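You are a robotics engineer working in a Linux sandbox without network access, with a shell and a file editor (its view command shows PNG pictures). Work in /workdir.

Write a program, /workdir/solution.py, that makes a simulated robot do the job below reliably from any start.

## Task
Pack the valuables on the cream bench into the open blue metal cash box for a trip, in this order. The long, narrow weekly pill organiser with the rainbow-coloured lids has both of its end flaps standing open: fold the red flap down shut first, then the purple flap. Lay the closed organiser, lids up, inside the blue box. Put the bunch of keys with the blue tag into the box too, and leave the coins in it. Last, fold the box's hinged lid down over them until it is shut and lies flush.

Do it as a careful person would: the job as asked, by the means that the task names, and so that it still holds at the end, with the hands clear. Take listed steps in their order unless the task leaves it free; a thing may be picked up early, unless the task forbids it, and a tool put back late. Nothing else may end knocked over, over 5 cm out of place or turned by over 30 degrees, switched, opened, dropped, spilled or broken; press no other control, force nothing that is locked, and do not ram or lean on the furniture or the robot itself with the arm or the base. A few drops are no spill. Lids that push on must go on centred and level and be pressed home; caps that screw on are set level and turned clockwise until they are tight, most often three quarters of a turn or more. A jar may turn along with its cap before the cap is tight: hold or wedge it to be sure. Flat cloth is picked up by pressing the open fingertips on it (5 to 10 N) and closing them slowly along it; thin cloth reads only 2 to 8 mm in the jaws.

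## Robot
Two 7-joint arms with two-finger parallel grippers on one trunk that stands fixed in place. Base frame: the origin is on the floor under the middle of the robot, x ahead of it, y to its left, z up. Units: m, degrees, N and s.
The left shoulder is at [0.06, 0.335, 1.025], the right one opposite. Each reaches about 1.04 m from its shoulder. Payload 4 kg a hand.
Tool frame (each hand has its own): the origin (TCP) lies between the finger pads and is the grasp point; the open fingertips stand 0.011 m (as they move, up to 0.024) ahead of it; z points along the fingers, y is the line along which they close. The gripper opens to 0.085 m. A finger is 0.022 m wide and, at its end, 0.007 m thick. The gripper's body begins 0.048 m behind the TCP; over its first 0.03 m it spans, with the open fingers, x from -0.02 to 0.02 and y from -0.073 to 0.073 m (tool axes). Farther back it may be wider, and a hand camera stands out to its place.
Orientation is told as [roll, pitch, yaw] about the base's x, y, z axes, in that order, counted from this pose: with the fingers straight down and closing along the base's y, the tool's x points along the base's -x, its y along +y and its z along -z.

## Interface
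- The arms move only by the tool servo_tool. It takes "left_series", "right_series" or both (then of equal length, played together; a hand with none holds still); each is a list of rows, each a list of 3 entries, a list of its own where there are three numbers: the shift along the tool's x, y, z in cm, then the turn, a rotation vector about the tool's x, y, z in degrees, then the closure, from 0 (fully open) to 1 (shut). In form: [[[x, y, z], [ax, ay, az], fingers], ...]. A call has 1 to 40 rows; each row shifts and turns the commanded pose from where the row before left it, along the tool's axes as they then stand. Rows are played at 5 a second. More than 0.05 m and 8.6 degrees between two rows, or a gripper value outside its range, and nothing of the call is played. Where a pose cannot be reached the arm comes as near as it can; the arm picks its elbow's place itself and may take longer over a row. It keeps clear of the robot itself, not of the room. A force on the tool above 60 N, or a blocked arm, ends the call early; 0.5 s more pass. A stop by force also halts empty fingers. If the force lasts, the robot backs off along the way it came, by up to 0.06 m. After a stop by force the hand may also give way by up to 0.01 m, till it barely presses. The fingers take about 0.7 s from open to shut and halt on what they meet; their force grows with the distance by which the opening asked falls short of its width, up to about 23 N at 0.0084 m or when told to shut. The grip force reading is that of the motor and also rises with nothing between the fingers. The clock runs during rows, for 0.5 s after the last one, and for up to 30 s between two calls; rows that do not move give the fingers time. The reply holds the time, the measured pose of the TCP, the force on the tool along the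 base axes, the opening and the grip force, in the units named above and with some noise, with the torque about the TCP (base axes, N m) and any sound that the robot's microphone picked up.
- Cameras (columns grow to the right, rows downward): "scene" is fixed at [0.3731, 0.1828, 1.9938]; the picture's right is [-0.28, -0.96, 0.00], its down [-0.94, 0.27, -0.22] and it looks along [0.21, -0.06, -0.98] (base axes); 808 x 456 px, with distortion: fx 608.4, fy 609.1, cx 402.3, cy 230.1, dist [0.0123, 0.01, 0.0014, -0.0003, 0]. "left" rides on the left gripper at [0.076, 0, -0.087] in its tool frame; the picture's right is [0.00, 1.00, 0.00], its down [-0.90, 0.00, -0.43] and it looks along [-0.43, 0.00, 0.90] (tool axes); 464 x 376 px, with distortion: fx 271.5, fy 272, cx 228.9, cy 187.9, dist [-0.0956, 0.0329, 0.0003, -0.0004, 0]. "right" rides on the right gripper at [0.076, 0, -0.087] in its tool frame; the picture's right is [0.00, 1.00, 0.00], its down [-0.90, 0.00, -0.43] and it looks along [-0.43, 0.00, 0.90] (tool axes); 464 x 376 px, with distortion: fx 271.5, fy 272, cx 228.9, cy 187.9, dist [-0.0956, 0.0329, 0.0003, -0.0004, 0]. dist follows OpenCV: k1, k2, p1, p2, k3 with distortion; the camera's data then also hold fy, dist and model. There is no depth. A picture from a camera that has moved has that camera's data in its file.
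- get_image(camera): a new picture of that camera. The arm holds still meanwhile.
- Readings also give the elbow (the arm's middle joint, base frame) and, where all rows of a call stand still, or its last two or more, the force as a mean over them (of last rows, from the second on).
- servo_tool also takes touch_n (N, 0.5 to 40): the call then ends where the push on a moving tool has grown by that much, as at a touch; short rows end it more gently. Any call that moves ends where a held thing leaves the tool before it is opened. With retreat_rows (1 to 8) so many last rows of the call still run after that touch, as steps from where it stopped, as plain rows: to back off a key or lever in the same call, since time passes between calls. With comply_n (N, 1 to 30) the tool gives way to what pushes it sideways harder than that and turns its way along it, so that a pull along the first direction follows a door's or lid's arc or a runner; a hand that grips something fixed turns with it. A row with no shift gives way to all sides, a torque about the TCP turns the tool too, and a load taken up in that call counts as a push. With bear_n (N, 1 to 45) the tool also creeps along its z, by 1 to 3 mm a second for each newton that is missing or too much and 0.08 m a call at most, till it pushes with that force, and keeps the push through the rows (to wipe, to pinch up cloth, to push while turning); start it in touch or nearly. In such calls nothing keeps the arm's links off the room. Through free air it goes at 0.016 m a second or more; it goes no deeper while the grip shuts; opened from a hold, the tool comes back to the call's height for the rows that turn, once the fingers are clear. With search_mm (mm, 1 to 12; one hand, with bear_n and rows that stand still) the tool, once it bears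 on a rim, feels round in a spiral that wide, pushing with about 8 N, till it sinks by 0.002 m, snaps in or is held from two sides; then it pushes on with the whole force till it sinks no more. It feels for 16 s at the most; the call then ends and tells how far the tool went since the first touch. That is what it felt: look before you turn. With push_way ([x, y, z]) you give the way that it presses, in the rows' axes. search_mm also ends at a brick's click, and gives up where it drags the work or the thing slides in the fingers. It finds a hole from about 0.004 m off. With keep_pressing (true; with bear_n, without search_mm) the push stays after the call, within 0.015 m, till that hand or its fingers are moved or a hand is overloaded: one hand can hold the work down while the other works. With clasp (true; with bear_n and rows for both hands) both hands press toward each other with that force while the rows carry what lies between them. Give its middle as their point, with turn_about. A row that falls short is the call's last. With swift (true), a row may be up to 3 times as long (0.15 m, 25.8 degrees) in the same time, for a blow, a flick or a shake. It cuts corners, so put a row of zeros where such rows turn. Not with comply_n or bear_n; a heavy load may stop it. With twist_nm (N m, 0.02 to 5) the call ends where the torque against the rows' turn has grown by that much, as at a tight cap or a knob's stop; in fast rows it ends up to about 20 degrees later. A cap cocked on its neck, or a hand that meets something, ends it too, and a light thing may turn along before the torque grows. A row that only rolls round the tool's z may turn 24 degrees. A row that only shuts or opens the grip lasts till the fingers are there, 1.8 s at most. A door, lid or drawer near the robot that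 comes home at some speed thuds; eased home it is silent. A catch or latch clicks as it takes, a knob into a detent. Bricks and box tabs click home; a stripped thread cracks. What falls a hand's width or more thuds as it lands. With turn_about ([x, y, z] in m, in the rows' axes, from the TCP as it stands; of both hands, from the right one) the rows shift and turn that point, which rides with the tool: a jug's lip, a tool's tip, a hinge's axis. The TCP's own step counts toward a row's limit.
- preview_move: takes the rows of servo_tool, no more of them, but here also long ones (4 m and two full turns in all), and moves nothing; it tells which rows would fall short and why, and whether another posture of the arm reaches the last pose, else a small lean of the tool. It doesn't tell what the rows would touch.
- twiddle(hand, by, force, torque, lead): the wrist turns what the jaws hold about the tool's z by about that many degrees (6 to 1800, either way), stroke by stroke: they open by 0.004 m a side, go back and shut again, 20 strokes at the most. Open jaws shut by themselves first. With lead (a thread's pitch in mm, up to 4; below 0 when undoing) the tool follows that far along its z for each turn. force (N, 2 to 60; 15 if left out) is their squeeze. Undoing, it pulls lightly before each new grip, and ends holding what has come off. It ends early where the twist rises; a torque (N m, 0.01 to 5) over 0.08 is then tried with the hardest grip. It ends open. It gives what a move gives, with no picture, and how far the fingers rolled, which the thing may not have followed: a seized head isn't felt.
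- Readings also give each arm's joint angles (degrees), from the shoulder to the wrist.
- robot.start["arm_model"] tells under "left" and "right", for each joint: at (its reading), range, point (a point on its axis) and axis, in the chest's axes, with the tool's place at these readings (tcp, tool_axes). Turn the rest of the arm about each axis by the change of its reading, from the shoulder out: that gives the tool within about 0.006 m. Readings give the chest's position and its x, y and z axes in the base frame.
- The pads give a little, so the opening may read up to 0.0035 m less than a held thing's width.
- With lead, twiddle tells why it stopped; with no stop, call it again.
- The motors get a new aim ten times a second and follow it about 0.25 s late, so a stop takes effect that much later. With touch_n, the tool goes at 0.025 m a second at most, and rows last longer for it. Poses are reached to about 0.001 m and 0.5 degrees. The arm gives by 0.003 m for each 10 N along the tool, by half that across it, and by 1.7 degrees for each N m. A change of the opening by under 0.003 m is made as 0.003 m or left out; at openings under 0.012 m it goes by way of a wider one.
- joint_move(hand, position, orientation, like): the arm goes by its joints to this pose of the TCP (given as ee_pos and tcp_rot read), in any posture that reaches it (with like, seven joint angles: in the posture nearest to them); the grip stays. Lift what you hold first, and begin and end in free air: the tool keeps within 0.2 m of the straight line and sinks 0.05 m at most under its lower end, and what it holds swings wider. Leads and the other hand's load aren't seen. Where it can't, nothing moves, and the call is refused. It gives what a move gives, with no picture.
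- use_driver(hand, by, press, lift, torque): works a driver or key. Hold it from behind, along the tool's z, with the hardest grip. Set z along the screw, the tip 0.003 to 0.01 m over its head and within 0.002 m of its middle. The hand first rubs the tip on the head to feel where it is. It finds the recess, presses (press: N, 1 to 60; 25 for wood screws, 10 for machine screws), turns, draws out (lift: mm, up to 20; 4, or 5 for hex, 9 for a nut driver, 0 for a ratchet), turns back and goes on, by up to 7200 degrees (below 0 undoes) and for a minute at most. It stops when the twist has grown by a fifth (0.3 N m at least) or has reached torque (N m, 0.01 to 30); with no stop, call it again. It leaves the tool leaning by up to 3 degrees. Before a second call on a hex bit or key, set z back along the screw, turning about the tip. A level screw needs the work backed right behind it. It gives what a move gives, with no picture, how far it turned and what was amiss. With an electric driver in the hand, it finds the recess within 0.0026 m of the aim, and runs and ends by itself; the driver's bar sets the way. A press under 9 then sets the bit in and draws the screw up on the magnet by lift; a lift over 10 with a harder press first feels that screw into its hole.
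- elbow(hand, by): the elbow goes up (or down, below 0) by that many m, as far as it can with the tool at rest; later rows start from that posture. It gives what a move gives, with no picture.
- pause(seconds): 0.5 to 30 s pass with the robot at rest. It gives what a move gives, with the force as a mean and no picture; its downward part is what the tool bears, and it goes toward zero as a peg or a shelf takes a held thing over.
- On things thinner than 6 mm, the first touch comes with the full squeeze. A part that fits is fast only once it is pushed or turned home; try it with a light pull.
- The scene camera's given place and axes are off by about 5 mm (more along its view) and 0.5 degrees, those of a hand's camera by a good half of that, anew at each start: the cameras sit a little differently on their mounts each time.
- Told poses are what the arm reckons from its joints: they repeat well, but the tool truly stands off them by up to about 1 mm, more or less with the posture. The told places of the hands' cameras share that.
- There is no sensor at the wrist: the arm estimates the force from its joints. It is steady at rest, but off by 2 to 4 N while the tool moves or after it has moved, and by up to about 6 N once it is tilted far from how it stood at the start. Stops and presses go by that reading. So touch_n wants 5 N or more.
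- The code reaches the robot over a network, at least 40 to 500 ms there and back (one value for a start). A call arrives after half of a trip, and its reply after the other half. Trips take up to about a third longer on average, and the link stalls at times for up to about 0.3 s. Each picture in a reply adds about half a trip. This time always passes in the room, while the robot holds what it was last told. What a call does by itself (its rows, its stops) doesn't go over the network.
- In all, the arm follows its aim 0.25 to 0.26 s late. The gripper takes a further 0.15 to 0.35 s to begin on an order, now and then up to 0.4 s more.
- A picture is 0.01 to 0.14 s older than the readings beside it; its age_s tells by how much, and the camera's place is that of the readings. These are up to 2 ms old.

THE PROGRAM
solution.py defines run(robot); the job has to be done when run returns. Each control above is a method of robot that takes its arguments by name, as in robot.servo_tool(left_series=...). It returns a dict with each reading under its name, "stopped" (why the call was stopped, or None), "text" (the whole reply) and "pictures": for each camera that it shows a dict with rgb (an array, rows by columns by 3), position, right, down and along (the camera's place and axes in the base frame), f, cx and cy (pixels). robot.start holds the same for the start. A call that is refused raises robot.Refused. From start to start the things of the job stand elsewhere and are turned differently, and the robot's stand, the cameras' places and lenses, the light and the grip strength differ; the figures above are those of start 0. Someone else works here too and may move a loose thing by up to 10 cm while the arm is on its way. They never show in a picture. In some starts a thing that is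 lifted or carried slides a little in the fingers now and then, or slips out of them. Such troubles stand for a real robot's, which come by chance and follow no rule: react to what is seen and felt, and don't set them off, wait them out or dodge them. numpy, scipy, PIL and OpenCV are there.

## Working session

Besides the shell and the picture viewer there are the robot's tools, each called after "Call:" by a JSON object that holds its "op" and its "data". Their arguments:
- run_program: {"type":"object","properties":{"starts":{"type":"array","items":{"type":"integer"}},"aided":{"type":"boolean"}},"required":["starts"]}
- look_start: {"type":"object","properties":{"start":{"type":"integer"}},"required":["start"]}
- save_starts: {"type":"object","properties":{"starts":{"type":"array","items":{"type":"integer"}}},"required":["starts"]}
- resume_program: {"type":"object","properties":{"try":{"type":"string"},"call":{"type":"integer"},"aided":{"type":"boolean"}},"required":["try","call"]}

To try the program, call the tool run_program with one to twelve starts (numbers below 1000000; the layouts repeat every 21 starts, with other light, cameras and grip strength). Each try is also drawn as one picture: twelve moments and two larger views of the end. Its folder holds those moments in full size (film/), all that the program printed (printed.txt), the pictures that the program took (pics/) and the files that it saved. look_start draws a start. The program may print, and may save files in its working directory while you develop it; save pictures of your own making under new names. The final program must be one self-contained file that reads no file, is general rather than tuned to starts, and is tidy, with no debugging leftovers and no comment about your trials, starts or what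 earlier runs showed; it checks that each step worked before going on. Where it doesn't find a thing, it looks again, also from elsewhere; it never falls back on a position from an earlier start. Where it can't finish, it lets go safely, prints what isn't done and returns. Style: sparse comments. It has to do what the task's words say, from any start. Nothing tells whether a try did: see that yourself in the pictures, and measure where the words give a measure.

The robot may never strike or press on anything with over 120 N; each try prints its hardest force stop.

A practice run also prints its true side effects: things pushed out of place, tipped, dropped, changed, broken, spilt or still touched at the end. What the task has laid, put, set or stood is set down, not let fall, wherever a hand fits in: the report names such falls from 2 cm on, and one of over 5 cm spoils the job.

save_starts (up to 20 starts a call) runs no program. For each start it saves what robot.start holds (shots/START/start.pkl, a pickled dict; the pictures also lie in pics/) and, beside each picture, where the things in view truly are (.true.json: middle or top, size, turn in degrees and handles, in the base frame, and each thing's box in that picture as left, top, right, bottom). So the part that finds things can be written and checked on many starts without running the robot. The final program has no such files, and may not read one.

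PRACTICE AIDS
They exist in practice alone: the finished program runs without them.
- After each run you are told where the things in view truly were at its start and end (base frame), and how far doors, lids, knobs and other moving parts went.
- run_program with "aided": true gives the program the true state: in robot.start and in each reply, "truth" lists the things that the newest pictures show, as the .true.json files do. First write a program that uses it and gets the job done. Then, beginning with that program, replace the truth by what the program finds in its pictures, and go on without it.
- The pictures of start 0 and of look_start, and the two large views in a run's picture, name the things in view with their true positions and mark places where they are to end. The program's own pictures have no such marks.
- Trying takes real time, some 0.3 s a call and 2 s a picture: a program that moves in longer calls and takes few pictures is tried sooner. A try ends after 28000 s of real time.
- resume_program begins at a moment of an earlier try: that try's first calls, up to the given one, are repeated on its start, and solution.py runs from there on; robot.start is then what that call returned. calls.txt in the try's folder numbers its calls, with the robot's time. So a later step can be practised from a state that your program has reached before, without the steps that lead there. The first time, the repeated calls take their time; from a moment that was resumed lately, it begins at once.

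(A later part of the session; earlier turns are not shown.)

```bash
cd /workdir && ls && cat runs/024_start15/log.txt | cut -c1-220 | head -150
```

```text
base_exp.py
build.sh
g.py
hook_force.py
lg.sh
lib.py
pics
runs
shots
sm.sh
solution.py
src
src_v1
src_v2
st.py
start0
t_dbg.py
t_dim.py
t_inbox.py
t_inbox_list.py
t_kb.py
t_map.py
t_mc.py
t_mock.py
t_mount.py
t_ov.py
t_p1.py
t_p2.py
t_p3.py
t_p4.py
t_pad.py
t_park.py
t_plan.py
t_scene.py
t_tab2.py
tab.py
v
    mount_error: [-2.1 -1.9  2.7] (0.4s)
    mount_error: [-0.1  2.6 -1.7] (0.3s)
== let_go
  [1] t9 l n36 tn- [0.33, 0.45, 1.1] F [-0.8, 0.7, 1.3] w 0.0853 j [53, -11, 66, 100, 10, 84, 81]  
  [2] joint_move [-22.5, -2.5, 1.8, 99.0, 0.0, 83.4, 94.2] None
  [3] t17 r n16 tn- [0.33, -0.45, 1.1] F [1.6, 0.3, 0.1] w 0.0853 j [2, -4, 24, 100, 1, 83, 92]  
  [4] get_image scene  O[0.585, 0.354, 0.821] 46.0 t0 K[0.574, -0.234, 0.813] 56.0 t0 B[0.634, -0.023, 0.836] -15.0 t0 mon110.0 sun110.0 cas105.0
    find_box: q1.00 lid 105.0 [0.629, -0.026, 0.81] yaw -14.9 tilt 0.0 ERR [-5.1, -2.7] 0.1 (0.7s)
    fit_organiser: q0.97 lid 0.0 [0.578, 0.347, 0.81] yaw 45.9 tilt 0.0 ERR [-7.2, -7.1] -0.1 (0.1s)
    fit_organiser: q0.98 lid 0.0 [0.578, 0.346, 0.81] yaw 46.6 tilt 0.0 ERR [-6.8, -7.6] 0.6 (0.2s)
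    fit_organiser: q0.97 lid 0.0 [0.578, 0.347, 0.81] yaw 45.9 tilt 0.0 ERR [-7.2, -7.1] -0.1 (0.1s)
    choose: right [0.587, -0.065, 1.144] yaw -120 lean [-11.0, -11.0] d0.665 bend 87-87 wind 203/203 (0.1s)
  [6] t24 r n17 tn- [0.587, -0.064, 1.144] F [0.0, -1.6, -1.4] w 0.0853 j [29, 29, 10, 52, -11, 86, 39]  
  [7] get_image right  O[0.585, 0.354, 0.821] 46.0 t0 K[0.574, -0.234, 0.813] 56.0 t0 B[0.634, -0.023, 0.836] -15.0 t0 mon110.0 sun110.0 cas105.0
    mount_error: [ 0.7  0.7 -1.4] (0.6s)
  [8] t29 r n17 tn- [0.33, -0.45, 1.1] F [1.3, 0.3, 1.8] w 0.0853 j [2, -3, 24, 100, 1, 83, 83]  
    choose: left [0.547, 0.378, 1.014] yaw 120 lean [-11.0, 11.0] d0.528 bend 63-63 wind 124/124 (0.1s)
  [10] t32 l n10 tn- [0.547, 0.378, 1.014] F [-0.7, 0.1, 0.1] w 0.0853 j [-19, 21, -8, 89, -11, 63, 77]  
  [11] get_image left  O[0.585, 0.354, 0.821] 46.0 t0 K[0.574, -0.234, 0.813] 56.0 t0 B[0.634, -0.023, 0.836] -15.0 t0 mon110.0 sun110.0 cas105.0
    mount_error: [-0.7 -2.7  1.8] (0.6s)
    fit_organiser: q1.00 lid 0.0 [0.586, 0.353, 0.81] yaw 46.2 tilt 0.0 ERR [1.0, -0.7] 0.2 (0.1s)
    fit_organiser: q0.35 lid 0.0 [0.607, 0.333, 0.81] yaw 46.3 tilt 0.0 ERR [21.9, -20.7] 0.3 (0.1s)
    fit_organiser: q1.00 lid 0.0 [0.586, 0.353, 0.81] yaw 46.2 tilt 0.0 ERR [0.9, -0.7] 0.2 (0.1s)
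    flap_angle: 110.0 (0.0s)
    flap_angle: 110.0 (0.0s)
    survey: box q0.99 lid 105.2 [0.633, -0.023, 0.81] yaw -15.2 tilt 0.0 ERR [-1.4, 0.1] -0.2 scene_error [-3.8 -3.   0. ] (5.4s)
== fold_flap 0
    choose: left [0.53, 0.29, 0.867] yaw 76 lean [-0.0, -0.0] d0.496 bend 56-65 wind 100/108 (0.3s)
  [13] t38 l n9 tn- [0.481, 0.337, 0.953] F [0.0, 1.0, 0.0] w 0.0 j [-12, 22, -15, 99, 6, 61, 99]  
  [14] get_image left  O[0.585, 0.354, 0.821] 46.0 t0 K[0.574, -0.234, 0.813] 56.0 t0 B[0.634, -0.023, 0.836] -15.0 t0 mon110.0 sun110.0 cas105.0
    fit_organiser: q1.00 lid 0.0 [0.586, 0.353, 0.81] yaw 46.1 tilt 0.0 ERR [0.6, -0.5] 0.1 (0.1s)
  [15] t42 l n13 tn9 [0.481, 0.338, 0.893] F [-1.2, 0.9, 1.6] w 0.0 j [-11, 26, -14, 104, 8, 50, 97]  
  [16] t46 l n18 tn9 [0.53, 0.29, 0.866] F [0.4, 0.3, 1.3] w 0.0 j [-4, 34, -14, 96, 10, 51, 90]  
  [17] t48 l n4 tn- [0.53, 0.29, 0.863] F [-0.2, 1.6, 1.7] w 0.0 j [-4, 35, -14, 96, 10, 50, 90]  
  [18] t49 l n4 tn- [0.53, 0.29, 0.861] F [-1.2, 0.8, 6.3] w 0.0 j [-4, 35, -14, 97, 10, 50, 90]  
  [19] t50 l n4 tn- [0.53, 0.29, 0.861] F [-2.8, 1.2, 12.0] w 0.0 j [-4, 35, -14, 97, 10, 50, 90]  
  [20] t52 l n4 tn- [0.53, 0.29, 0.86] F [-5.0, 1.7, 19.5] w 0.0 j [-4, 35, -14, 97, 10, 50, 91]  
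  [21] t53 l n4 tn- [0.53, 0.29, 0.859] F [-6.1, 1.7, 23.0] w 0.0 j [-4, 35, -13, 97, 10, 49, 90]  click
  [22] t54 l n1 tn- [0.53, 0.29, 0.866] F [-0.3, -0.2, -1.8] w 0.0 j [-4, 34, -14, 96, 10, 51, 90]  
    press: top 0.0243 clicked True (0.0s)
  [23] t56 l n3 tn- [0.53, 0.29, 0.926] F [0.5, -0.4, -0.4] w 0.0 j [-5, 30, -15, 92, 8, 60, 92]  
== fold_flap 6
    choose: left [0.647, 0.411, 0.867] yaw -164 lean [-0.0, -0.0] d0.611 bend 67-75 wind 201/206 (0.2s)
  [25] t60 l n17 tn- [0.598, 0.458, 0.953] F [-0.3, -0.2, -1.2] w 0.0 j [-4, 37, 17, 72, -10, 72, 5]  
  [26] get_image left  O[0.585, 0.353, 0.821] 46.0 t0 K[0.574, -0.234, 0.813] 56.0 t0 B[0.634, -0.023, 0.836] -15.0 t0 sun110.0 cas105.0
    fit_organiser: q0.92 lid 0.0 [0.585, 0.353, 0.81] yaw 46.6 tilt 0.0 ERR [-0.0, 0.3] 0.6 (0.2s)
  [27] t64 l n13 tn9 [0.596, 0.458, 0.892] F [-0.2, 0.8, 1.5] w 0.0 j [-5, 41, 16, 78, -11, 63, 6]  
  [28] t68 l n18 tn9 [0.645, 0.412, 0.865] F [-0.7, 0.7, 0.7] w 0.0 j [0, 47, 15, 69, -12, 65, 0]  
  [29] t70 l n4 tn- [0.646, 0.411, 0.861] F [0.9, 0.5, 2.2] w 0.0 j [0, 48, 15, 69, -12, 64, 0]  
  [30] t71 l n4 tn- [0.646, 0.411, 0.861] F [-0.7, 0.3, 6.4] w 0.0 j [0, 48, 15, 70, -12, 64, 0]  
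  [31] t73 l n4 tn- [0.646, 0.411, 0.86] F [-2.8, 0.1, 12.1] w 0.0 j [0, 48, 15, 70, -12, 64, 0]  
  [32] t74 l n4 tn- [0.646, 0.411, 0.858] F [-2.0, 0.5, 14.3] w 0.0 j [0, 48, 15, 70, -12, 64, 0]  click
  [33] t75 l n1 tn- [0.646, 0.411, 0.865] F [-0.7, 0.8, -0.8] w 0.0 j [0, 47, 15, 69, -12, 65, 0]  
    press: top 0.0241 clicked True (0.0s)
  [34] t76 l n3 tn- [0.646, 0.412, 0.925] F [0.2, 0.8, -1.0] w 0.0 j [-1, 44, 16, 64, -11, 73, -1]  
== pack_organiser
    choose: left [0.631, 0.392, 0.859] yaw -150 lean [-0.0, -0.0] d0.592 bend 60-68 wind 228/223 (0.1s)
  [36] t78 l n4 tn- [0.585, 0.353, 0.918] F [0.9, 0.8, 0.6] w 0.0 j [9, 36, 20, 82, -13, 64, -17]  
  [37] t82 l n15 tn5 [0.585, 0.353, 0.859] F [-0.6, 0.6, 0.5] w 0.0 j [8, 40, 19, 86, -15, 56, -15] stopped in row 15 (left hand): TOUCH 
  [38] t83 l n1 tn- [0.585, 0.353, 0.859] F [-1.2, -0.3, 6.1] w 0.0 j [8, 40, 19, 86, -15, 56, -15]  
  [39] t86 l n15 tn- [0.631, 0.391, 0.859] F [-2.2, -1.3, 6.2] w 0.0 j [3, 46, 18, 74, -15, 62, -13]  
  [40] t88 l n5 tn- [0.63, 0.392, 0.92] F [0.0, 1.3, -0.9] w 0.0 j [3, 42, 19, 70, -14, 70, -14]  
    slide_clear: done (0.3s)
== let_go
  [41] t91 l n13 tn- [0.329, 0.45, 1.101] F [0.0, 0.9, 0.2] w 0.0 j [0, -3, 23, 100, 1, 84, -7]  
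  [42] get_image scene  O[0.632, 0.391, 0.821] 46.0 t0 K[0.574, -0.234, 0.813] 56.0 t0 B[0.634, -0.023, 0.836] -15.0 t0 cas105.0
    find_box: q1.00 lid 105.0 [0.633, -0.023, 0.81] yaw -14.9 tilt 0.0 ERR [-1.3, 0.3] 0.1 (0.7s)
    fit_organiser: q0.97 lid 0.0 [0.628, 0.386, 0.81] yaw 46.0 tilt 0.0 ERR [-3.6, -4.7] -0.0 (0.1s)
    fit_organiser: q0.94 lid 0.0 [0.629, 0.386, 0.81] yaw 46.4 tilt 0.0 ERR [-3.4, -5.0] 0.4 (0.1s)
    fit_organiser: q0.97 lid 0.0 [0.628, 0.386, 0.81] yaw 46.0 tilt 0.0 ERR [-3.6, -4.7] -0.0 (0.1s)
    choose: right [0.591, -0.062, 1.144] yaw -120 lean [-11.0, -11.0] d0.669 bend 87-87 wind 203/203 (0.1s)
  [44] t98 r n17 tn- [0.59, -0.06, 1.145] F [1.0, -1.8, 0.2] w 0.0853 j [26, 30, 5, 50, -8, 86, 38]  
  [45] get_image right  O[0.632, 0.391, 0.821] 46.0 t0 K[0.574, -0.234, 0.813] 56.0 t0 B[0.634, -0.023, 0.836] -15.0 t0 cas105.0
    mount_error: [ 0.9  0.7 -1.4] (0.9s)
  [46] t104 r n17 tn- [0.331, -0.45, 1.101] F [2.0, -0.6, 0.8] w 0.0853 j [-1, -3, 22, 99, 1, 83, 83]  
    choose: left [0.583, 0.384, 1.014] yaw 180 lean [-15.0, 0.0] d0.531 bend 60-60 wind 196/196 (0.1s)
  [48] t108 l n11 tn- [0.583, 0.383, 1.015] F [-1.3, 0.3, 0.1] w 0.0853 j [5, 21, 17, 89, -10, 57, 14]  
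  [49] get_image left  O[0.632, 0.391, 0.821] 46.0 t0 K[0.574, -0.234, 0.813] 56.0 t0 B[0.634, -0.023, 0.836] -15.0 t0 cas105.0
    mount_error: [-0.9 -2.5  3.5] (0.9s)
    fit_organiser: q1.00 lid 0.0 [0.632, 0.391, 0.81] yaw 46.0 tilt 0.0 ERR [0.2, -0.4] 0.0 (0.1s)
    fit_organiser: q1.00 lid 0.0 [0.632, 0.391, 0.81] yaw 46.0 tilt 0.0 ERR [0.2, -0.4] 0.0 (0.1s)
    fit_organiser: q1.00 lid 0.0 [0.632, 0.391, 0.81] yaw 46.0 tilt 0.0 ERR [0.2, -0.4] 0.0 (0.1s)
    flap_angle: 0 (0.0s)
    flap_angle: 0 (0.0s)
    survey: box q1.00 lid 105.3 [0.633, -0.023, 0.81] yaw -15.1 tilt 0.0 ERR [-1.2, -0.0] -0.1 scene_error [-4. -3.  0.] (5.5s)
== pack_organiser
    search_keys: ['[0.575, -0.238, 0.81] yaw 60.0 tilt 0.0 ERR [1.0, -3.5] 4.0'] (3.4s)
    choose: left [0.601, 0.281, 0.835] yaw 75 lean [-0.0, -0.0] d0.611 bend 59-73 wind 238/103 (0.4s)
  [51] t118 l n9 tn- [0.635, 0.388, 0.916] F [-0.4, 0.4, 0.6] w 0.0704 j [7, 44, 26, 69, -18, 71, -28]  
  [52] get_image left  O[0.632, 0.391, 0.821] 46.0 t0 K[0.574, -0.234, 0.813] 56.0 t0 B[0.634, -0.023, 0.836] -15.0 t0 cas105.0
    fit_organiser: q0.84 lid 0.0 [0.632, 0.391, 0.81] yaw 45.8 tilt 0.0 ERR [-0.5, -0.1] -0.2 (0.2s)
  [53] t122 l n17 tn8 [0.635, 0.387, 0.836] F [-0.2, 1.6, 1.2] w 0.0704 j [7, 49, 24, 75, -20, 61, -26]  
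  [54] t124 l n1 tn- [0.634, 0.388, 0.836] F [-0.2, 0.5, 0.0] w 0.0476 j [7, 48, 24, 75, -20, 61, -26]  
  [55] t126 l n3 tn- [0.634, 0.387, 0.862] F [-0.6, 1.0, -1.7] w 0.0476 j [7, 47, 24, 74, -20, 64, -26]  
  [56] t132 l n27 tn- [0.601, 0.281, 0.904] F [-0.4, 1.3, -0.7] w 0.0476 j [-2, 39, -13, 78, 9, 64, 93]  
  [57] get_image scene  O[0.605, 0.281, 0.889] -105.0 t0 K[0.574, -0.234, 0.813] 56.0 t0 B[0.634, -0.023, 0.836] -15.0 t0 cas105.0
    box_has_moved: False (0.1s)
  [58] get_image left  O[0.605, 0.281, 0.888] -105.0 t0 K[0.574, -0.234, 0.813] 56.0 t0 B[0.634, -0.023, 0.836] -15.0 t0 cas105.0
    fit_organiser: q1.00 lid 0.0 [0.605, 0.281, 0.875] yaw -104.8 tilt 1.0 ERR [-0.3, -0.5] 0.2 (0.2s)
  [59] t137 l n21 tn5 [0.601, 0.28, 0.837] F [0.0, 0.3, -0.2] w 0.0476 j [-2, 44, -13, 82, 11, 55, 92] stopped in row 19 (left hand): TOUCH 
  [60] t138 l n1 tn- [0.601, 0.28, 0.837] F [0.0, 0.8, -0.1] w 0.0568 j [-2, 44, -13, 82, 11, 55, 92]  
  [61] t140 l n5 tn- [0.602, 0.281, 0.903] F [-0.3, 0.6, -1.3] w 0.0568 j [-3, 40, -14, 78, 10, 64, 93]  
    choose: left [0.565, 0.314, 0.984] yaw 150 lean [-11.0, 11.0] d0.519 bend 57-57 wind 164/164 (0.1s)
  [63] t144 l n13 tn- [0.565, 0.314, 0.984] F [-0.5, -0.2, -0.7] w 0.0848 j [-7, 23, -3, 91, -13, 57, 41]  
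  [64] get_image left  O[0.605, 0.28, 0.821] -105.0 t0 K[0.574, -0.234, 0.813] 56.0 t0 B[0.634, -0.023, 0.836] -15.0 t0 cas105.0
    mount_error: [-0.5 -2.5  2.8] (1.3s)
    fit_organiser: q1.00 lid 0.0 [0.606, 0.279, 0.81] yaw -104.9 tilt 0.0 ERR [1.1, -0.5] 0.1 (0.1s)
    flap_angle: 0 (0.0s)
    flap_angle: 0 (0.0s)
== pack_organiser
    choose: left [0.628, -0.04, 0.841] yaw 165 lean [0.0, -0.0] d0.708 bend 59-90 wind 100/208 (0.1s)
  [66] t151 l n19 tn- [0.602, 0.28, 0.915] F [0.1, 1.1, 0.1] w 0.07 j [-2, 39, -14, 76, 10, 66, 93]  
  [67] get_image left  O[0.605, 0.28, 0.821] -105.0 t0 K[0.574, -0.234, 0.813] 56.0 t0 B[0.634, -0.023, 0.836] -15.0 t0 cas105.0
    fit_organiser: q1.00 lid 0.0 [0.606, 0.278, 0.81] yaw -104.9 tilt 0.0 ERR [0.5, -1.5] 0.1 (0.2s)
  [68] t155 l n17 tn8 [0.601, 0.28, 0.835] F [0.5, 0.6, -0.3] w 0.07 j [-2, 44, -13, 82, 11, 54, 91]  
  [69] t157 l n1 tn- [0.601, 0.28, 0.835] F [0.3, 0.5, -0.1] w 0.0476 j [-2, 44, -13, 82, 11, 54, 91]  
  [70] t158 l n3 tn- [0.602, 0.28, 0.86] F [0.1, -0.2, -2.4] w 0.0476 j [-2, 42, -14, 81, 11, 58, 92]  
  [71] t167 l n34 tn- [0.628, -0.04, 0.909] F [0.3, 0.9, -0.7] w 0.0476 j [33, 60, 1, 34, 0, 87, -18]  
  [72] get_image scene  O[0.629, -0.035, 0.894] -15.0 t0 K[0.574, -0.234, 0.813] 56.0 t0 B[0.634, -0.023, 0.836] -15.0 t0 cas105.0
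    box_has_moved: False (0.1s)
  [73] get_image left  O[0.629, -0.035, 0.894] -15.0 t0 K[0.574, -0.234, 0.813] 56.0 t0 B[0.634, -0.023, 0.836] -15.0 t0 cas105.0
    fit_organiser: q0.97 lid 0.0 [0.628, -0.035, 0.883] yaw -14.9 tilt 0.2 ERR [-1.3, -0.4] 0.1 (0.2s)
  [74] t172 l n21 tn5 [0.627, -0.04, 0.841] F [0.0, 0.0, 1.3] w 0.0476 j [33, 62, 1, 41, 0, 77, -18] stopped in row 19 (left hand): TOUCH 
  [75] t173 l n1 tn- [0.627, -0.04, 0.841] F [0.0, -0.2, 1.1] w 0.0568 j [33, 62, 1, 41, 0, 77, -18]  
  [76] t175 l n5 tn- [0.628, -0.041, 0.909] F [1.0, 0.3, -1.0] w 0.0568 j [33, 60, 1, 33, 0, 87, -18]  
    choose: left [0.6, -0.003, 0.991] yaw 90 lean [-11.0, 11.0] d0.619 bend 65-65 wind 136/136 (0.1s)
  [78] t180 l n18 tn- [0.6, -0.003, 0.991] F [-0.6, -1.0, -0.6] w 0.0848 j [20, 38, -18, 66, 9, 62, 53]  
  [79] get_image left  O[0.628, -0.036, 0.827] -15.0 t0 K[0.574, -0.234, 0.813] 56.0 t0 B[0.634, -0.023, 0.836] -15.0 t0 cas105.0
    fit_organiser: q0.99 lid 0.0 [0.628, -0.037, 0.816] yaw -15.1 tilt 0.0 ERR [0.4, -1.4] -0.1 (0.2s)
    flap_angle: 0 (0.0s)
    flap_angle: 0 (0.0s)
== pack_keys
  [80] t186 l n26 tn- [0.331, 0.451, 1.101] F [0.1, -0.6, -0.4] w 0.0848 j [-23, -2, 2, 99, 0, 84, 94]  
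  [81] get_image scene  O[0.628, -0.036, 0.827] -15.0 t0 K[0.574, -0.234, 0.813] 56.0 t0 B[0.634, -0.023, 0.836] -15.0 t0 cas105.0
    search_keys: ['[0.575, -0.238, 0.81] yaw 60.0 tilt 0.0 ERR [1.0, -3.5] 4.0'] (3.7s)
    choose: right [0.543, -0.274, 0.954] yaw -120 lean [-11.0, -11.0] d0.484 bend 50-50 wind 218/218 (0.1s)
  [83] t194 r n12 tn- [0.543, -0.274, 0.957] F [-0.4, -0.1, -1.1] w 0.0853 j [8, 22, 11, 99, -19, 51, 74]  
  [84] get_image right  O[0.628, -0.036, 0.827] -15.0 t0 K[0.574, -0.234, 0.813] 56.0 t0 B[0.634, -0.023, 0.836] -15.0 t0 cas105.0
    mount_error: [ 0.9  0.8 -1.3] (1.3s)
    find_keys: q0.76 lid 0.0 [0.574, -0.235, 0.81] yaw 56.0 tilt 0.0 ERR [0.0, -0.5] 0.0 (3.6s)
    choose: right [0.56, -0.299, 0.84] yaw -120 lean [-0.0, -0.0] d0.551 bend 55-65 wind 208/210 (0.4s)
  [86] t203 r n4 tn- [0.571, -0.24, 0.902] F [0.5, -0.3, 0.0] w 0.0 j [20, 36, 16, 85, -10, 61, 59]  
  [87] t206 r n15 tn5 [0.57, -0.24, 0.841] F [0.6, -0.1, 2.7] w 0.0 j [18, 40, 14, 89, -11, 52, 60] stopped in row 15 (right hand): TOUCH 
  [88] t207 r n1 tn- [0.571, -0.24, 0.84] F [-1.1, -0.6, 8.5] w 0.0 j [18, 40, 14, 89, -11, 52, 60]  
  [89] t211 r n15 tn- [0.562, -0.298, 0.84] F [0.9, 3.5, 7.3] w 0.0 j [12, 39, 13, 93, -11, 49, 66]  
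  [90] t213 r n5 tn- [0.56, -0.301, 0.9] F [0.8, -0.2, 0.0] w 0.0 j [12, 34, 14, 89, -9, 58, 64]  
    slide_clear: done (0.6s)
== let_go
  [91] t217 r n13 tn- [0.331, -0.451, 1.098] F [0.9, -0.1, 1.0] w 0.0 j [-2, -3, 21, 100, 1, 83, 83]  
  [92] get_image scene  O[0.628, -0.036, 0.827] -15.0 t0 K[0.564, -0.294, 0.813] 56.0 t0 B[0.634, -0.023, 0.836] -15.0 t0 cas105.0
```

```bash
cd /workdir && cat src/e_job.py
```

```text
REST = np.array([0.33, 0.45, 1.10])
HARDEST_PRESS = 48.0
LID_TIPPED = 62.0
ATTEMPTS = 40


@dataclass(frozen=True)
class Hold:
    hand: Hand
    hover: Frame
    grip: Frame
    width: float
    load: np.ndarray


class Job:
    def __init__(self, robot):
        self.robot = robot
        self.hands = [Hand(robot, side) for side in ("left", "right")]
        self.box = self.organiser = self.clutter = self.hold = self.surveyed = self.chosen = None
        self.scene_error = np.zeros(3)
        self.standing, self.latched, self.shunned = {RED, PURPLE}, set(), []
        self.organiser_packed = self.keys_lifted = self.keys_packed = self.lid_clicked = self.lid_shut = False

    def room(self, organiser=True, but_flap=None, lid=None):
        if self.box is None:
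            return Room([block(Frame.flat(0, 0, 0), (0.52, -1, 0), (1.2, 1, 0.23))], None)
        blocks = wall_blocks(self.box) + [lid_block(self.box.frame, self.box.lid if lid is None else lid)]
        if self.organiser is not None:
            blocks += [flap_block(self.organiser, cell) for cell in self.standing if cell != but_flap]
            blocks += [organiser_block(self.organiser)] if organiser else []
        return Room(blocks, self.clutter)

    def resting(self, hand):
        return np.linalg.norm(hand.pose.p - REST * [1, hand.outward, 1]) < 0.03

    def ranked(self, options, stages, hands=None):
        """The best few (cost, hand, frames) among (penalty, frames); a stage is (room, balls, berth) for one frame."""
        ranked, firsts = [], [frames[0] for _, frames in options]
        for hand in (hands or self.hands) if options else ():
            costs = np.array([hand.cost(room, [frames[k] for _, frames in options], balls, berth)
                              for k, (room, balls, berth) in enumerate(stages)])
            costs = costs.max(0) + costs.mean(0) + [penalty for penalty, _ in options]
            costs += [0.002 * angle_between(hand.aim.R, first.R) + 5 * over(-hand.outward * first.p[1], 0.05)
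                      + sum(first.near(other, 0.04, 25) for other in self.shunned) for first in firsts]
            costs += 0.3 * any(other is not hand and not self.resting(other) for other in self.hands)
            ranked += [(costs[i], hand, options[i][1]) for i in np.argsort(costs)[:8] if costs[i] < BLOCKED / 2]
        return sorted(ranked, key=lambda entry: entry[0])

    def choose(self, options, stages, hands=None, load=None):
        """The best hand and frames that can be got to; the other hand is moved out of the way."""
        for _, hand, frames in self.ranked(options, stages, hands):
            way = hand.way(self.room(organiser=load is None or self.organiser_packed), frames[0], load)
            if way is not None:
                for other in self.hands:
                    if other is not hand:
                        self.park(other)
                if hand.reaches(way + frames[:2]):
                    self.chosen = frames[0]
                    return hand, frames
        raise Cramped("no hand has room for the next move")

    def park(self, hand):
        if not self.resting(hand):
            rest = Frame(REST * [1, hand.outward, 1], tool_axes(float(np.clip(hand.yaw, 110, 250))))
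            if hand.aim.p[2] < BENCH + 0.3 or hand.way(self.room(), rest):
                hand.travel(self.room(), rest)
            hand.swing(rest)

    def scene(self):
        picture = self.robot.get_image(camera="scene")["pictures"]["scene"]
        return View({**picture, "position": np.asarray(picture["position"]) - self.scene_error})

    def overview(self):
        for hand in self.hands:
            self.park(hand)
        return self.scene()

    def close_view(self, points, distance, hands=None):
        room = self.room()
        hand, (vantage,) = self.choose(vantages(room, points, distance), [(room, hand_balls(OPEN), 0.04)], hands)
        hand.travel(room, vantage, opening=OPEN)
        return hand.look()

    def search(self, what, find, sides):
        """Looks along the bench with the hands' cameras."""
        for y in sides:
            found = find(self.close_view(Frame.flat(0.65, y, 0)(corners((-0.12, 0.12), (-0.15, 0.15), (0.01,))), 0.42))
            if found:
                return found
        raise Trouble(f"I cannot find {what}")

    def survey(self):
        scene = self.overview()
        self.box = rough = find_box(scene) or self.search("the box", find_box, (0.0, -0.25, 0.25))
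        organiser = find_organiser(scene)
        self.organiser = organiser and organiser.frame
        self.clutter = Clutter(scene, self.box, self.organiser)
        view = self.close_view(self.box.frame(BOX_TOPS), 0.38)
        box = fit_box(view, rough, 0.3)
        box = box if box.quality > 0.6 else find_box(view)
        if box is None:
            raise Trouble("the box is not where the scene camera showed it")
        in_scene = fit_box(scene, box)
        if in_scene.quality < 0.6 or not in_scene.frame.near(box.frame, 0.035, 4):
            raise Trouble("the box has moved")
        self.scene_error += in_scene.frame.p - box.frame.p
        self.box = box
        if box.lid > 90:
            self.locate_organiser()
        self.surveyed = scene

    def locate_organiser(self):
        if self.organiser is None:
            self.organiser = self.search("the organiser", find_organiser, (0.4, 0.15, -0.1, -0.4)).frame
        view = self.close_view(self.organiser(ORGANISER_TOPS), 0.28)
        sighting = find_organiser(view, BENCH + COIN_TOP * self.in_box(self.organiser.p))
        if (sighting is None or sighting.quality < 0.88) and self.in_box(self.organiser.p, 0.12):
            propped = find_propped_organiser(view)
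            if propped and propped.frame.p[2] > BENCH + 0.015 and (sighting is None or propped.quality > sighting.quality + 0.08):
                sighting = propped
        if sighting is None:
            raise Trouble("the organiser is not where it was first seen")
        self.note_organiser(view, sighting.frame)

    def in_box(self, points, margin=0.0):
        return bool((np.abs(self.box.frame.local(points)[..., :2]) < BOX_HALF + margin).all())

    def note_organiser(self, view, frame):
        self.organiser = frame
        for cell in (RED, PURPLE):
            angle = flap_angle(view, frame, cell)
            if angle:
                self.standing.add(cell)
                self.latched.discard(cell)
            elif angle == 0:
                self.standing.discard(cell)
        footprint = frame(corners((-0.1, 0.1), (-0.018, 0.018), (0.0,)))
        self.organiser_packed = self.in_box(footprint) and footprint[:, 2].max() < BENCH + 0.02

    def confirm_organiser(self, hand):
        """Looks once more from just above; returns the small correction that a planned move needs."""
        planned, propped = self.organiser, self.organiser.p[2] > BENCH + 0.015
        sighting = fit_organiser(hand.look(), planned, freedom=PROPPED if propped else LYING)
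        if sighting.quality < 0.55 or not sighting.frame.near(planned, 0.012, 10 if propped else 5):
            raise Trouble("the organiser has moved")
        self.organiser = sighting.frame
        return sighting.frame @ planned.inverse()

    def confirm_box(self):
        if box_has_moved(self.scene(), self.surveyed, self.box):
            raise Trouble("the box has moved")

    def fold_flap(self, cell):
        shut, whole, rest = hand_balls(0.0), self.room(), self.room(organiser=False, but_flap=cell)
        options = with_view(flap_folds(self.organiser, cell), whole, self.organiser(LID_TOPS), 2.0)
        hand, frames = self.choose(options, [(whole, shut, 0.02), (whole, shut, 0.0)] + [(rest, shut, 0.02)] * 5)
        hand.travel(whole, frames[0], opening=0.0)
        correction = self.confirm_organiser(hand)
        frames = [correction @ frame for frame in frames]
        hand.clicked = False
        if hand.feel(frames[:2], 9) or hand.feel(frames[2:], 9) and not hand.aim.near(frames[-1], 0.008, 5):
            raise Trouble("the fingers met something on their way round the flap")
        top = hand.press(HARDEST_PRESS) - self.organiser.p[2]
        self.standing.discard(cell)
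        hand.move([backed(hand.aim, 0.06)], 0.02)
        if not hand.clicked and abs(top - FLAP_HINGE[2]) > 0.002:
            raise Trouble("the flap did not click shut")
        self.latched.add(cell)

    def take(self, hold):
        hand, grip = hold.hand, hold.grip
        if hand.feel([hold.hover, grip], 8) and not hand.aim.near(grip, 0.002, 5):
            raise Trouble("the fingers met something on their way down")
        self.hold = hold
        hand.jaws(0.0)
        if abs(hand.width - hold.width) > 0.006:
            raise Trouble("the fingers did not close on it")
        hand.move([grip.shifted(0.025 * UP)], 0.01)
        self.check_hold()

    def check_hold(self):
        if self.hold.hand.width < self.hold.width - 0.015:
            raise Trouble("it slipped from the fingers")

    def set_down(self, laid, opening, leeway):
        """Lowers what is held until it rests, lets go and rises clear."""
        hand = self.hold.hand
        rests = hand.feel([laid.shifted(-0.015 * UP)], 5, 0.004)
        if not rests or hand.aim.p[2] > laid.p[2] + leeway:
            raise Trouble("it did not come to rest where it should")
        self.check_hold()
        hand.jaws(opening)
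        self.hold = None
        hand.move([laid.shifted(RISE * UP)], 0.015)

    def slide_clear(self, room, outline, spot):
        """Draws a thing that cannot be gripped where it lies away from the box, with the fingertips on its top."""
        hand, (hover, on, end) = self.choose(slides(room, outline, spot), [(room, hand_balls(0.0), 0.012)] * 3)
        hand.travel(self.room(), hover, opening=0.0)
        hand.feel([hover, on, on.shifted(-0.008 * UP)], 5)
        pressed = (hand.aim.p[2] - on.p[2] - 0.004) * UP
        hand.move([on.shifted(pressed)])
        hand.move([end.shifted(pressed)], 0.004)
        hand.move([backed(end, 0.06)], 0.015)
        self.surveyed = None

    def choose_carry(self, room, stages):
        """Straight into the box if one hand can do that, else to a place on the bench from which one can."""
        def carries(beds):
            return with_view(organiser_carries(self.organiser, beds), room, self.organiser(LID_TOPS), 1.0)

        def onward(bed):
            return any(cost < 4 for cost, _, _ in self.ranked(organiser_carries(bed, in_box), stages))

        in_box = organiser_beds(self.box.frame)
        try:
            return self.choose(carries(in_box), stages)
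        except Cramped:
            spots = bench_beds(room, self.box.frame, search_keys(self.surveyed, self.box, self.clutter))
            spots = list(itertools.islice(filter(onward, spots[:120]), 8))
            return self.choose(carries(spots + [spot @ Frame.flat(0, 0, 180, 0) for spot in spots]), stages)

    def pack_organiser(self):
        free = self.room(organiser=False)
        taking, leaving = [(free, hand_balls(0.07), 0.02)] * 2, [(free, hand_balls(0.056), 0.012)] * 2
        try:
            hand, (hover, grip, above, laid) = self.choose_carry(free, taking + leaving)
        except Cramped:
            return self.slide_clear(free, self.organiser(ORGANISER_TOPS), self.organiser((0.0, 0.0, FLAP_HINGE[2])))
        held = grip.inverse() @ self.organiser
        bed = laid @ held
        hand.travel(self.room(), hover, opening=0.07)
        correction = self.confirm_organiser(hand)
        self.take(Hold(hand, correction @ hover, correction @ grip, ORGANISER_GRIP, carried(ORGANISER_BALLS, held)))
        for _ in range(3):
            hand.travel(free, above, carried(ORGANISER_BALLS, held))
            self.check_hold()
            self.confirm_box()
            seen = fit_organiser(hand.look(), hand.pose @ held, range(7), PROPPED)
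            if seen.quality < 0.55:
                raise Trouble("the organiser has slid in the fingers")
            if seen.frame.near(hand.pose @ held, 0.005, 3):
                break
            held = hand.pose.inverse() @ seen.frame
            _, (above, laid) = self.choose(corrected_layings(bed, held, laid.R), leaving, [hand], carried(ORGANISER_BALLS, held))
        self.set_down(laid, 0.056, 0.02)
        self.organiser = bed
        view = self.close_view(bed(ORGANISER_TOPS), 0.25, [hand])
        sighting = fit_organiser(view, bed)
        if sighting.quality < 0.7:
            raise Trouble("the organiser does not lie as it was laid")
        self.note_organiser(view, sighting.frame)

    def locate_keys(self, view):
        for guess in search_keys(view, self.box, self.clutter):
            keys = find_keys(self.close_view(guess(KEY_TOPS), 0.24), self.box, guess.p)
            if keys:
                return keys.frame
        return None

    def keys_in_box(self, hands=None):
        floor = self.box.frame(corners((-0.07, 0.07), (0.01, 0.07), (0.01,)))
        return find_keys_in_box(self.close_view(floor, 0.25, hands), self.box, self.organiser) is not None

    def pack_keys(self):
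        keys = self.locate_keys(self.overview())
        if keys is None and self.keys_lifted and self.keys_in_box():
            self.keys_packed = True
            return
        keys = keys or self.search("the keys", self.locate_keys, (-0.45, -0.2, 0.1, 0.4))
        room = self.room()
        stages = [(room, hand_balls(OPEN), 0.012)] * 2
        try:
            hand, (hover, grip) = self.choose(with_view(key_grips(keys), room, keys(KEY_TOPS), 1.0), stages)
        except Cramped:
            return self.slide_clear(room, keys(KEY_TOPS), keys((-0.007, 0.0, 0.006)))
        held = grip.inverse() @ keys
        hand.travel(room, hover, opening=OPEN)
        seen = find_keys(hand.look(), self.box, keys.p)
        if seen is None or not seen.frame.near(keys, 0.012, 10):
            raise Trouble("the keys have moved")
        correction = seen.frame @ keys.inverse()
        load = carried(KEY_BALLS, held)
        self.take(Hold(hand, correction @ hover, correction @ grip, KEYS_LENGTH, load))
        self.keys_lifted = True
        _, (above, laid) = self.choose(key_beds(room, self.box.frame, held), stages, [hand], load)
        hand.travel(room, above, load)
        self.check_hold()
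        self.confirm_box()
        self.set_down(laid, OPEN, 0.015)
        if not self.keys_in_box([hand]):
            raise Trouble("I do not see the keys in the box")
        self.keys_packed = True

    def shut_lid(self):
        shut = hand_balls(0.0)
        if self.box.lid > 80:
            stages = [(self.room(), shut, 0.012)] * 2 + [(self.room(lid=angle), WRIST_BALLS, 0.02) for angle in (90, LID_TIPPED)]
            hand, frames = self.choose(lid_pushes(self.box.frame), stages)
            hand.travel(self.room(), frames[0], opening=0.0)
            self.confirm_box()
            hand.clicked = False
            if hand.feel(frames[1:2], 9) or hand.feel(frames[2:], 25):
                raise Trouble("the lid does not give way")
            self.lid_clicked = hand.clicked
            self.box = replace(self.box, lid=0.0 if hand.clicked else LID_TIPPED)
        hand, frames = self.choose(lid_presses(self.box.frame, self.box.lid), [(self.room(lid=0.0), shut, 0.012)] * 5)
        hand.travel(self.room(), frames[0], opening=0.0)
        hand.clicked = False
        hand.feel(frames[1:], 12)
        self.box = replace(self.box, lid=0.0)
        top = hand.press(8 if self.lid_clicked else HARDEST_PRESS) - BENCH
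        hand.move([backed(hand.aim, 0.05)], 0.02)
        if abs(top - BOX_HINGE[2] - LID_DEPTH) > 0.003:
            self.lid_clicked = False
            raise Trouble("the lid does not lie flush")
        box = find_box(self.overview())
        if box is None or box.lid > 20:
            raise Trouble("the box does not look shut")
        self.lid_shut = True

    def let_go(self):
        """Sets whatever is still held down where it was taken, and frees the hand."""
        if self.hold is None:
            return
        hand, hover, grip = self.hold.hand, self.hold.hover, self.hold.grip
        hand.jaws(0.0)
        if hand.width > 0.02 and not hand.aim.near(grip, 0.01, 5):
            hand.travel(self.room(organiser=self.organiser_packed), grip.shifted(0.025 * UP), self.hold.load)
            hand.feel([grip.shifted(-0.012 * UP)], 5, 0.004)
        opening, self.hold = min(self.hold.width + 0.022, OPEN), None
        if hand.aim.near(grip, 0.03, 5):
            hand.jaws(opening)
            hand.move([hover], 0.015)

    def steps_left(self):
        steps = [(f"shutting the {LID_COLOURS[cell]} flap", cell in self.latched, partial(self.fold_flap, cell))
                 for cell in (RED, PURPLE)]
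        steps += [("laying the organiser in the box", self.organiser_packed, self.pack_organiser),
                  ("putting the keys into the box", self.keys_packed, self.pack_keys),
                  ("shutting the box", self.lid_shut, self.shut_lid)]
        return [(name, step) for name, done, step in steps if not done]


def run(robot):
    job = Job(robot)
    for _ in range(ATTEMPTS):
        if not job.steps_left():
            break
        name, step = job.steps_left()[0]
        try:
            if job.surveyed is None:
                job.let_go()
                job.survey()
            else:
                step()
        except (Trouble, robot.Refused) as trouble:
            print(f"While {name}: {trouble}.")
            job.shunned += [job.chosen] if job.chosen else []
            job.surveyed = job.chosen = None
    try:
        job.let_go()
        for hand in job.hands:
            job.park(hand)
    except (Trouble, robot.Refused) as trouble:
        print(f"While clearing the hands: {trouble}.")
    left = [name for name, _ in job.steps_left()]
    print("Not done: " + "; ".join(left) + "." if left else "The box is packed and shut.")
```

```bash
cd /workdir && cat runs/024_start15/log.txt | cut -c1-220 | sed -n 150,215p; ls runs/024_start15/pics | head -60
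```

```text
  [92] get_image scene  O[0.628, -0.036, 0.827] -15.0 t0 K[0.564, -0.294, 0.813] 56.0 t0 B[0.634, -0.023, 0.836] -15.0 t0 cas105.0
    find_box: q1.00 lid 105.0 [0.633, -0.023, 0.81] yaw -14.9 tilt 0.0 ERR [-1.1, 0.3] 0.1 (1.2s)
    fit_organiser: q0.99 lid 0.0 [0.626, -0.038, 0.81] yaw -15.0 tilt 0.0 ERR [-2.3, -1.6] -0.0 (0.1s)
    fit_organiser: q0.99 lid 0.0 [0.626, -0.038, 0.81] yaw -15.0 tilt 0.0 ERR [-2.3, -1.6] -0.0 (0.1s)
    fit_organiser: q0.99 lid 0.0 [0.626, -0.038, 0.81] yaw -15.0 tilt 0.0 ERR [-2.3, -1.6] -0.0 (0.2s)
    choose: right [0.591, -0.062, 1.144] yaw -120 lean [-11.0, -11.0] d0.669 bend 87-87 wind 203/203 (0.1s)
  [94] t226 r n17 tn- [0.59, -0.062, 1.144] F [2.1, -0.7, 0.1] w 0.0853 j [26, 29, 5, 52, -9, 85, 38]  
  [95] get_image right  O[0.628, -0.036, 0.827] -15.0 t0 K[0.564, -0.294, 0.813] 56.0 t0 B[0.634, -0.023, 0.836] -15.0 t0 cas105.0
    choose: right [0.591, -0.076, 1.014] yaw -120 lean [-11.0, -11.0] d0.591 bend 65-65 wind 200/200 (0.1s)
  [97] t230 r n6 tn- [0.59, -0.076, 1.013] F [-0.7, 0.6, 1.2] w 0.0853 j [26, 29, 6, 75, -10, 62, 43]  
  [98] get_image right  O[0.628, -0.036, 0.827] -15.0 t0 K[0.564, -0.294, 0.813] 56.0 t0 B[0.634, -0.023, 0.836] -15.0 t0 cas105.0
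    fit_organiser: q0.92 lid 0.0 [0.627, -0.036, 0.816] yaw -15.4 tilt 0.0 ERR [-0.7, 0.5] -0.4 (0.1s)
    fit_organiser: q0.92 lid 0.0 [0.627, -0.036, 0.816] yaw -15.4 tilt 0.0 ERR [-0.7, 0.5] -0.4 (0.1s)
    fit_organiser: q0.92 lid 0.0 [0.627, -0.036, 0.816] yaw -15.4 tilt 0.0 ERR [-0.7, 0.5] -0.4 (0.1s)
    flap_angle: 70 (0.0s)
    flap_angle: 0 (0.0s)
    survey: box q1.00 lid 105.3 [0.633, -0.023, 0.81] yaw -15.1 tilt 0.0 ERR [-1.2, 0.3] -0.1 scene_error [-4.  -3.3  0. ] (5.4s)
== fold_flap 0
    choose: right [0.541, -0.021, 0.875] yaw -165 lean [-11.0, -11.0] d0.581 bend 43-58 wind 139/136 (0.2s)
  [100] t235 r n7 tn- [0.546, 0.033, 0.96] F [0.7, -0.2, 0.4] w 0.0 j [45, 34, 16, 78, -15, 54, -11]  
  [101] get_image right  O[0.628, -0.036, 0.827] -15.0 t0 K[0.564, -0.294, 0.813] 56.0 t0 B[0.634, -0.023, 0.836] -15.0 t0 cas105.0
    fit_organiser: q0.95 lid 0.0 [0.627, -0.035, 0.816] yaw -15.1 tilt 0.0 ERR [-0.9, 1.2] -0.1 (0.1s)
  [102] t239 r n13 tn9 [0.557, 0.044, 0.901] F [1.0, -0.7, 0.9] w 0.0 j [44, 40, 14, 80, -16, 48, -9]  
  [103] t243 r n18 tn9 [0.54, -0.021, 0.874] F [1.7, 0.6, 0.8] w 0.0 j [38, 36, 11, 93, -17, 39, -2]  
  [104] t245 r n4 tn- [0.54, -0.021, 0.87] F [1.5, 0.4, 0.6] w 0.0 j [38, 36, 11, 93, -17, 38, -2]  
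  [105] t246 r n4 tn- [0.541, -0.021, 0.866] F [2.2, 0.3, 2.0] w 0.0 j [39, 36, 13, 93, -19, 38, 0]  
  [106] t248 r n4 tn- [0.541, -0.02, 0.865] F [1.2, -0.1, 6.4] w 0.0 j [39, 37, 12, 93, -19, 37, 0]  
  [107] t249 r n4 tn- [0.541, -0.02, 0.865] F [0.2, -0.7, 12.5] w 0.0 j [38, 37, 12, 94, -19, 37, 0]  
  [108] t250 r n4 tn- [0.541, -0.02, 0.865] F [-1.4, -1.9, 18.3] w 0.0 j [38, 37, 12, 94, -19, 37, 0]  
  [109] t252 r n4 tn- [0.542, -0.019, 0.864] F [-1.9, -2.6, 24.0] w 0.0 j [38, 37, 12, 93, -19, 37, 0]  
  [110] t253 r n4 tn- [0.543, -0.018, 0.864] F [-2.7, -2.8, 27.9] w 0.0 j [38, 37, 12, 93, -19, 37, 0]  
  [111] t255 r n4 tn- [0.544, -0.018, 0.864] F [-3.2, -3.9, 33.4] w 0.0 j [38, 37, 12, 93, -19, 36, 0]  
  [112] t256 r n4 tn- [0.544, -0.017, 0.864] F [-5.3, -4.6, 40.8] w 0.0 j [38, 37, 12, 94, -20, 36, 0]  
  [113] t258 r n4 tn- [0.545, -0.017, 0.864] F [-5.2, -4.8, 46.0] w 0.0 j [38, 37, 12, 94, -20, 36, 0]  
  [114] t259 r n4 tn- [0.546, -0.016, 0.864] F [-6.1, -5.7, 51.6] w 0.0 j [38, 37, 11, 94, -20, 35, 1]  
  [115] t261 r n3 tn- [0.541, -0.019, 0.873] F [1.4, -0.4, -0.8] w 0.0 j [39, 36, 12, 93, -18, 39, -1]  
    press: top 0.0268 clicked False (0.1s)
  [116] t262 r n3 tn- [0.53, -0.03, 0.932] F [0.3, -1.6, -0.2] w 0.0 j [40, 30, 14, 91, -16, 46, -3]  
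While shutting the red flap: the flap did not click shut.
== let_go
  [117] t266 r n18 tn- [0.332, -0.45, 1.097] F [1.4, 1.3, -0.6] w 0.0 j [10, -4, 32, 100, 2, 83, 37]  
  [118] get_image scene  O[0.629, -0.034, 0.827] -15.0 t0 K[0.564, -0.294, 0.813] 56.0 t0 B[0.634, -0.023, 0.836] -15.0 t0 cas105.0
    find_box: q1.00 lid 105.0 [0.633, -0.022, 0.81] yaw -14.9 tilt 0.0 ERR [-1.0, 0.7] 0.1 (0.7s)
    fit_organiser: q0.99 lid 0.0 [0.626, -0.035, 0.81] yaw -14.6 tilt 0.0 ERR [-2.5, -1.3] 0.4 (0.1s)
    fit_organiser: q0.99 lid 0.0 [0.626, -0.035, 0.81] yaw -14.6 tilt 0.0 ERR [-2.5, -1.3] 0.4 (0.1s)
    fit_organiser: q0.99 lid 0.0 [0.627, -0.035, 0.81] yaw -14.6 tilt 0.0 ERR [-2.5, -1.3] 0.4 (0.1s)
    choose: right [0.591, -0.062, 1.144] yaw -120 lean [-11.0, -11.0] d0.669 bend 87-87 wind 203/203 (0.1s)
  [120] t274 r n17 tn- [0.592, -0.059, 1.142] F [0.3, -2.5, 0.1] w 0.0853 j [31, 30, 16, 50, -14, 87, 41]  
  [121] get_image right  O[0.629, -0.034, 0.827] -15.0 t0 K[0.564, -0.294, 0.813] 56.0 t0 B[0.634, -0.023, 0.836] -15.0 t0 cas105.0
    choose: right [0.591, -0.074, 1.014] yaw -120 lean [-11.0, -11.0] d0.592 bend 65-65 wind 199/199 (0.1s)
  [123] t276 r n6 tn- [0.592, -0.071, 1.013] F [0.0, -0.3, 0.7] w 0.0853 j [31, 30, 13, 74, -15, 63, 46]  
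  [124] get_image right  O[0.629, -0.034, 0.827] -15.0 t0 K[0.564, -0.294, 0.813] 56.0 t0 B[0.634, -0.023, 0.836] -15.0 t0 cas105.0
    fit_organiser: q0.93 lid 0.0 [0.628, -0.034, 0.816] yaw -14.9 tilt 0.0 ERR [-1.2, 0.4] 0.1 (0.1s)
    fit_organiser: q0.93 lid 0.0 [0.628, -0.034, 0.816] yaw -14.9 tilt 0.0 ERR [-1.2, 0.4] 0.1 (0.1s)
    fit_organiser: q0.93 lid 0.0 [0.628, -0.034, 0.816] yaw -14.9 tilt 0.0 ERR [-1.2, 0.4] 0.1 (0.1s)
    flap_angle: 70 (0.0s)
    flap_angle: 0 (0.0s)
    survey: box q1.00 lid 105.2 [0.633, -0.022, 0.81] yaw -15.2 tilt 0.0 ERR [-1.0, 0.6] -0.2 scene_error [-4.  -3.5  0. ] (4.1s)
== fold_flap 0
    choose: right [0.546, -0.022, 0.874] yaw -165 lean [-0.0, -15.0] d0.633 bend 52-73 wind 154/155 (0.3s)
  [126] t282 r n9 tn- [0.564, 0.02, 0.996] F [1.3, -2.5, 0.4] w 0.0 j [38, 39, 20, 63, -27, 76, -1]  
  [127] get_image right  O[0.629, -0.034, 0.827] -15.0 t0 K[0.564, -0.294, 0.813] 56.0 t0 B[0.634, -0.023, 0.836] -15.0 t0 cas105.0
    fit_organiser: q0.84 lid 0.0 [0.628, -0.032, 0.816] yaw -14.5 tilt 0.0 ERR [-1.0, 1.5] 0.5 (0.2s)
  [128] t288 r n21 tn9 [0.563, 0.046, 0.899] F [0.7, -1.9, 1.0] w 0.0 j [39, 45, 18, 69, -29, 63, 1]  
  [129] t292 r n18 tn9 [0.547, -0.02, 0.872] F [1.1, 0.8, 2.0] w 0.0 j [35, 42, 17, 83, -31, 55, 11]  
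  [130] t293 r n4 tn- [0.546, -0.02, 0.868] F [1.0, 0.4, 1.8] w 0.0 j [35, 42, 17, 83, -31, 55, 11]  
000_left.json
000_left.png
000_right.json
000_right.png
000_scene.json
000_scene.png
006_scene.json
006_scene.png
010_right.json
010_right.png
015_left.json
015_left.png
019_left.json
019_left.png
035_left.json
035_left.png
055_scene.json
055_scene.png
059_right.json
059_right.png
064_left.json
064_left.png
068_left.json
068_left.png
075_scene.json
075_scene.png
076_left.json
076_left.png
083_left.json
083_left.png
087_left.json
087_left.png
093_scene.json
093_scene.png
094_left.json
094_left.png
101_left.json
101_left.png
103_scene.json
103_scene.png
106_right.json
106_right.png
116_scene.json
116_scene.png
119_right.json
119_right.png
123_right.json
123_right.png
126_right.json
126_right.png
145_scene.json
145_scene.png
148_right.json
148_right.png
151_right.json
151_right.png
155_right.json
155_right.png
172_scene.json
172_scene.png
```

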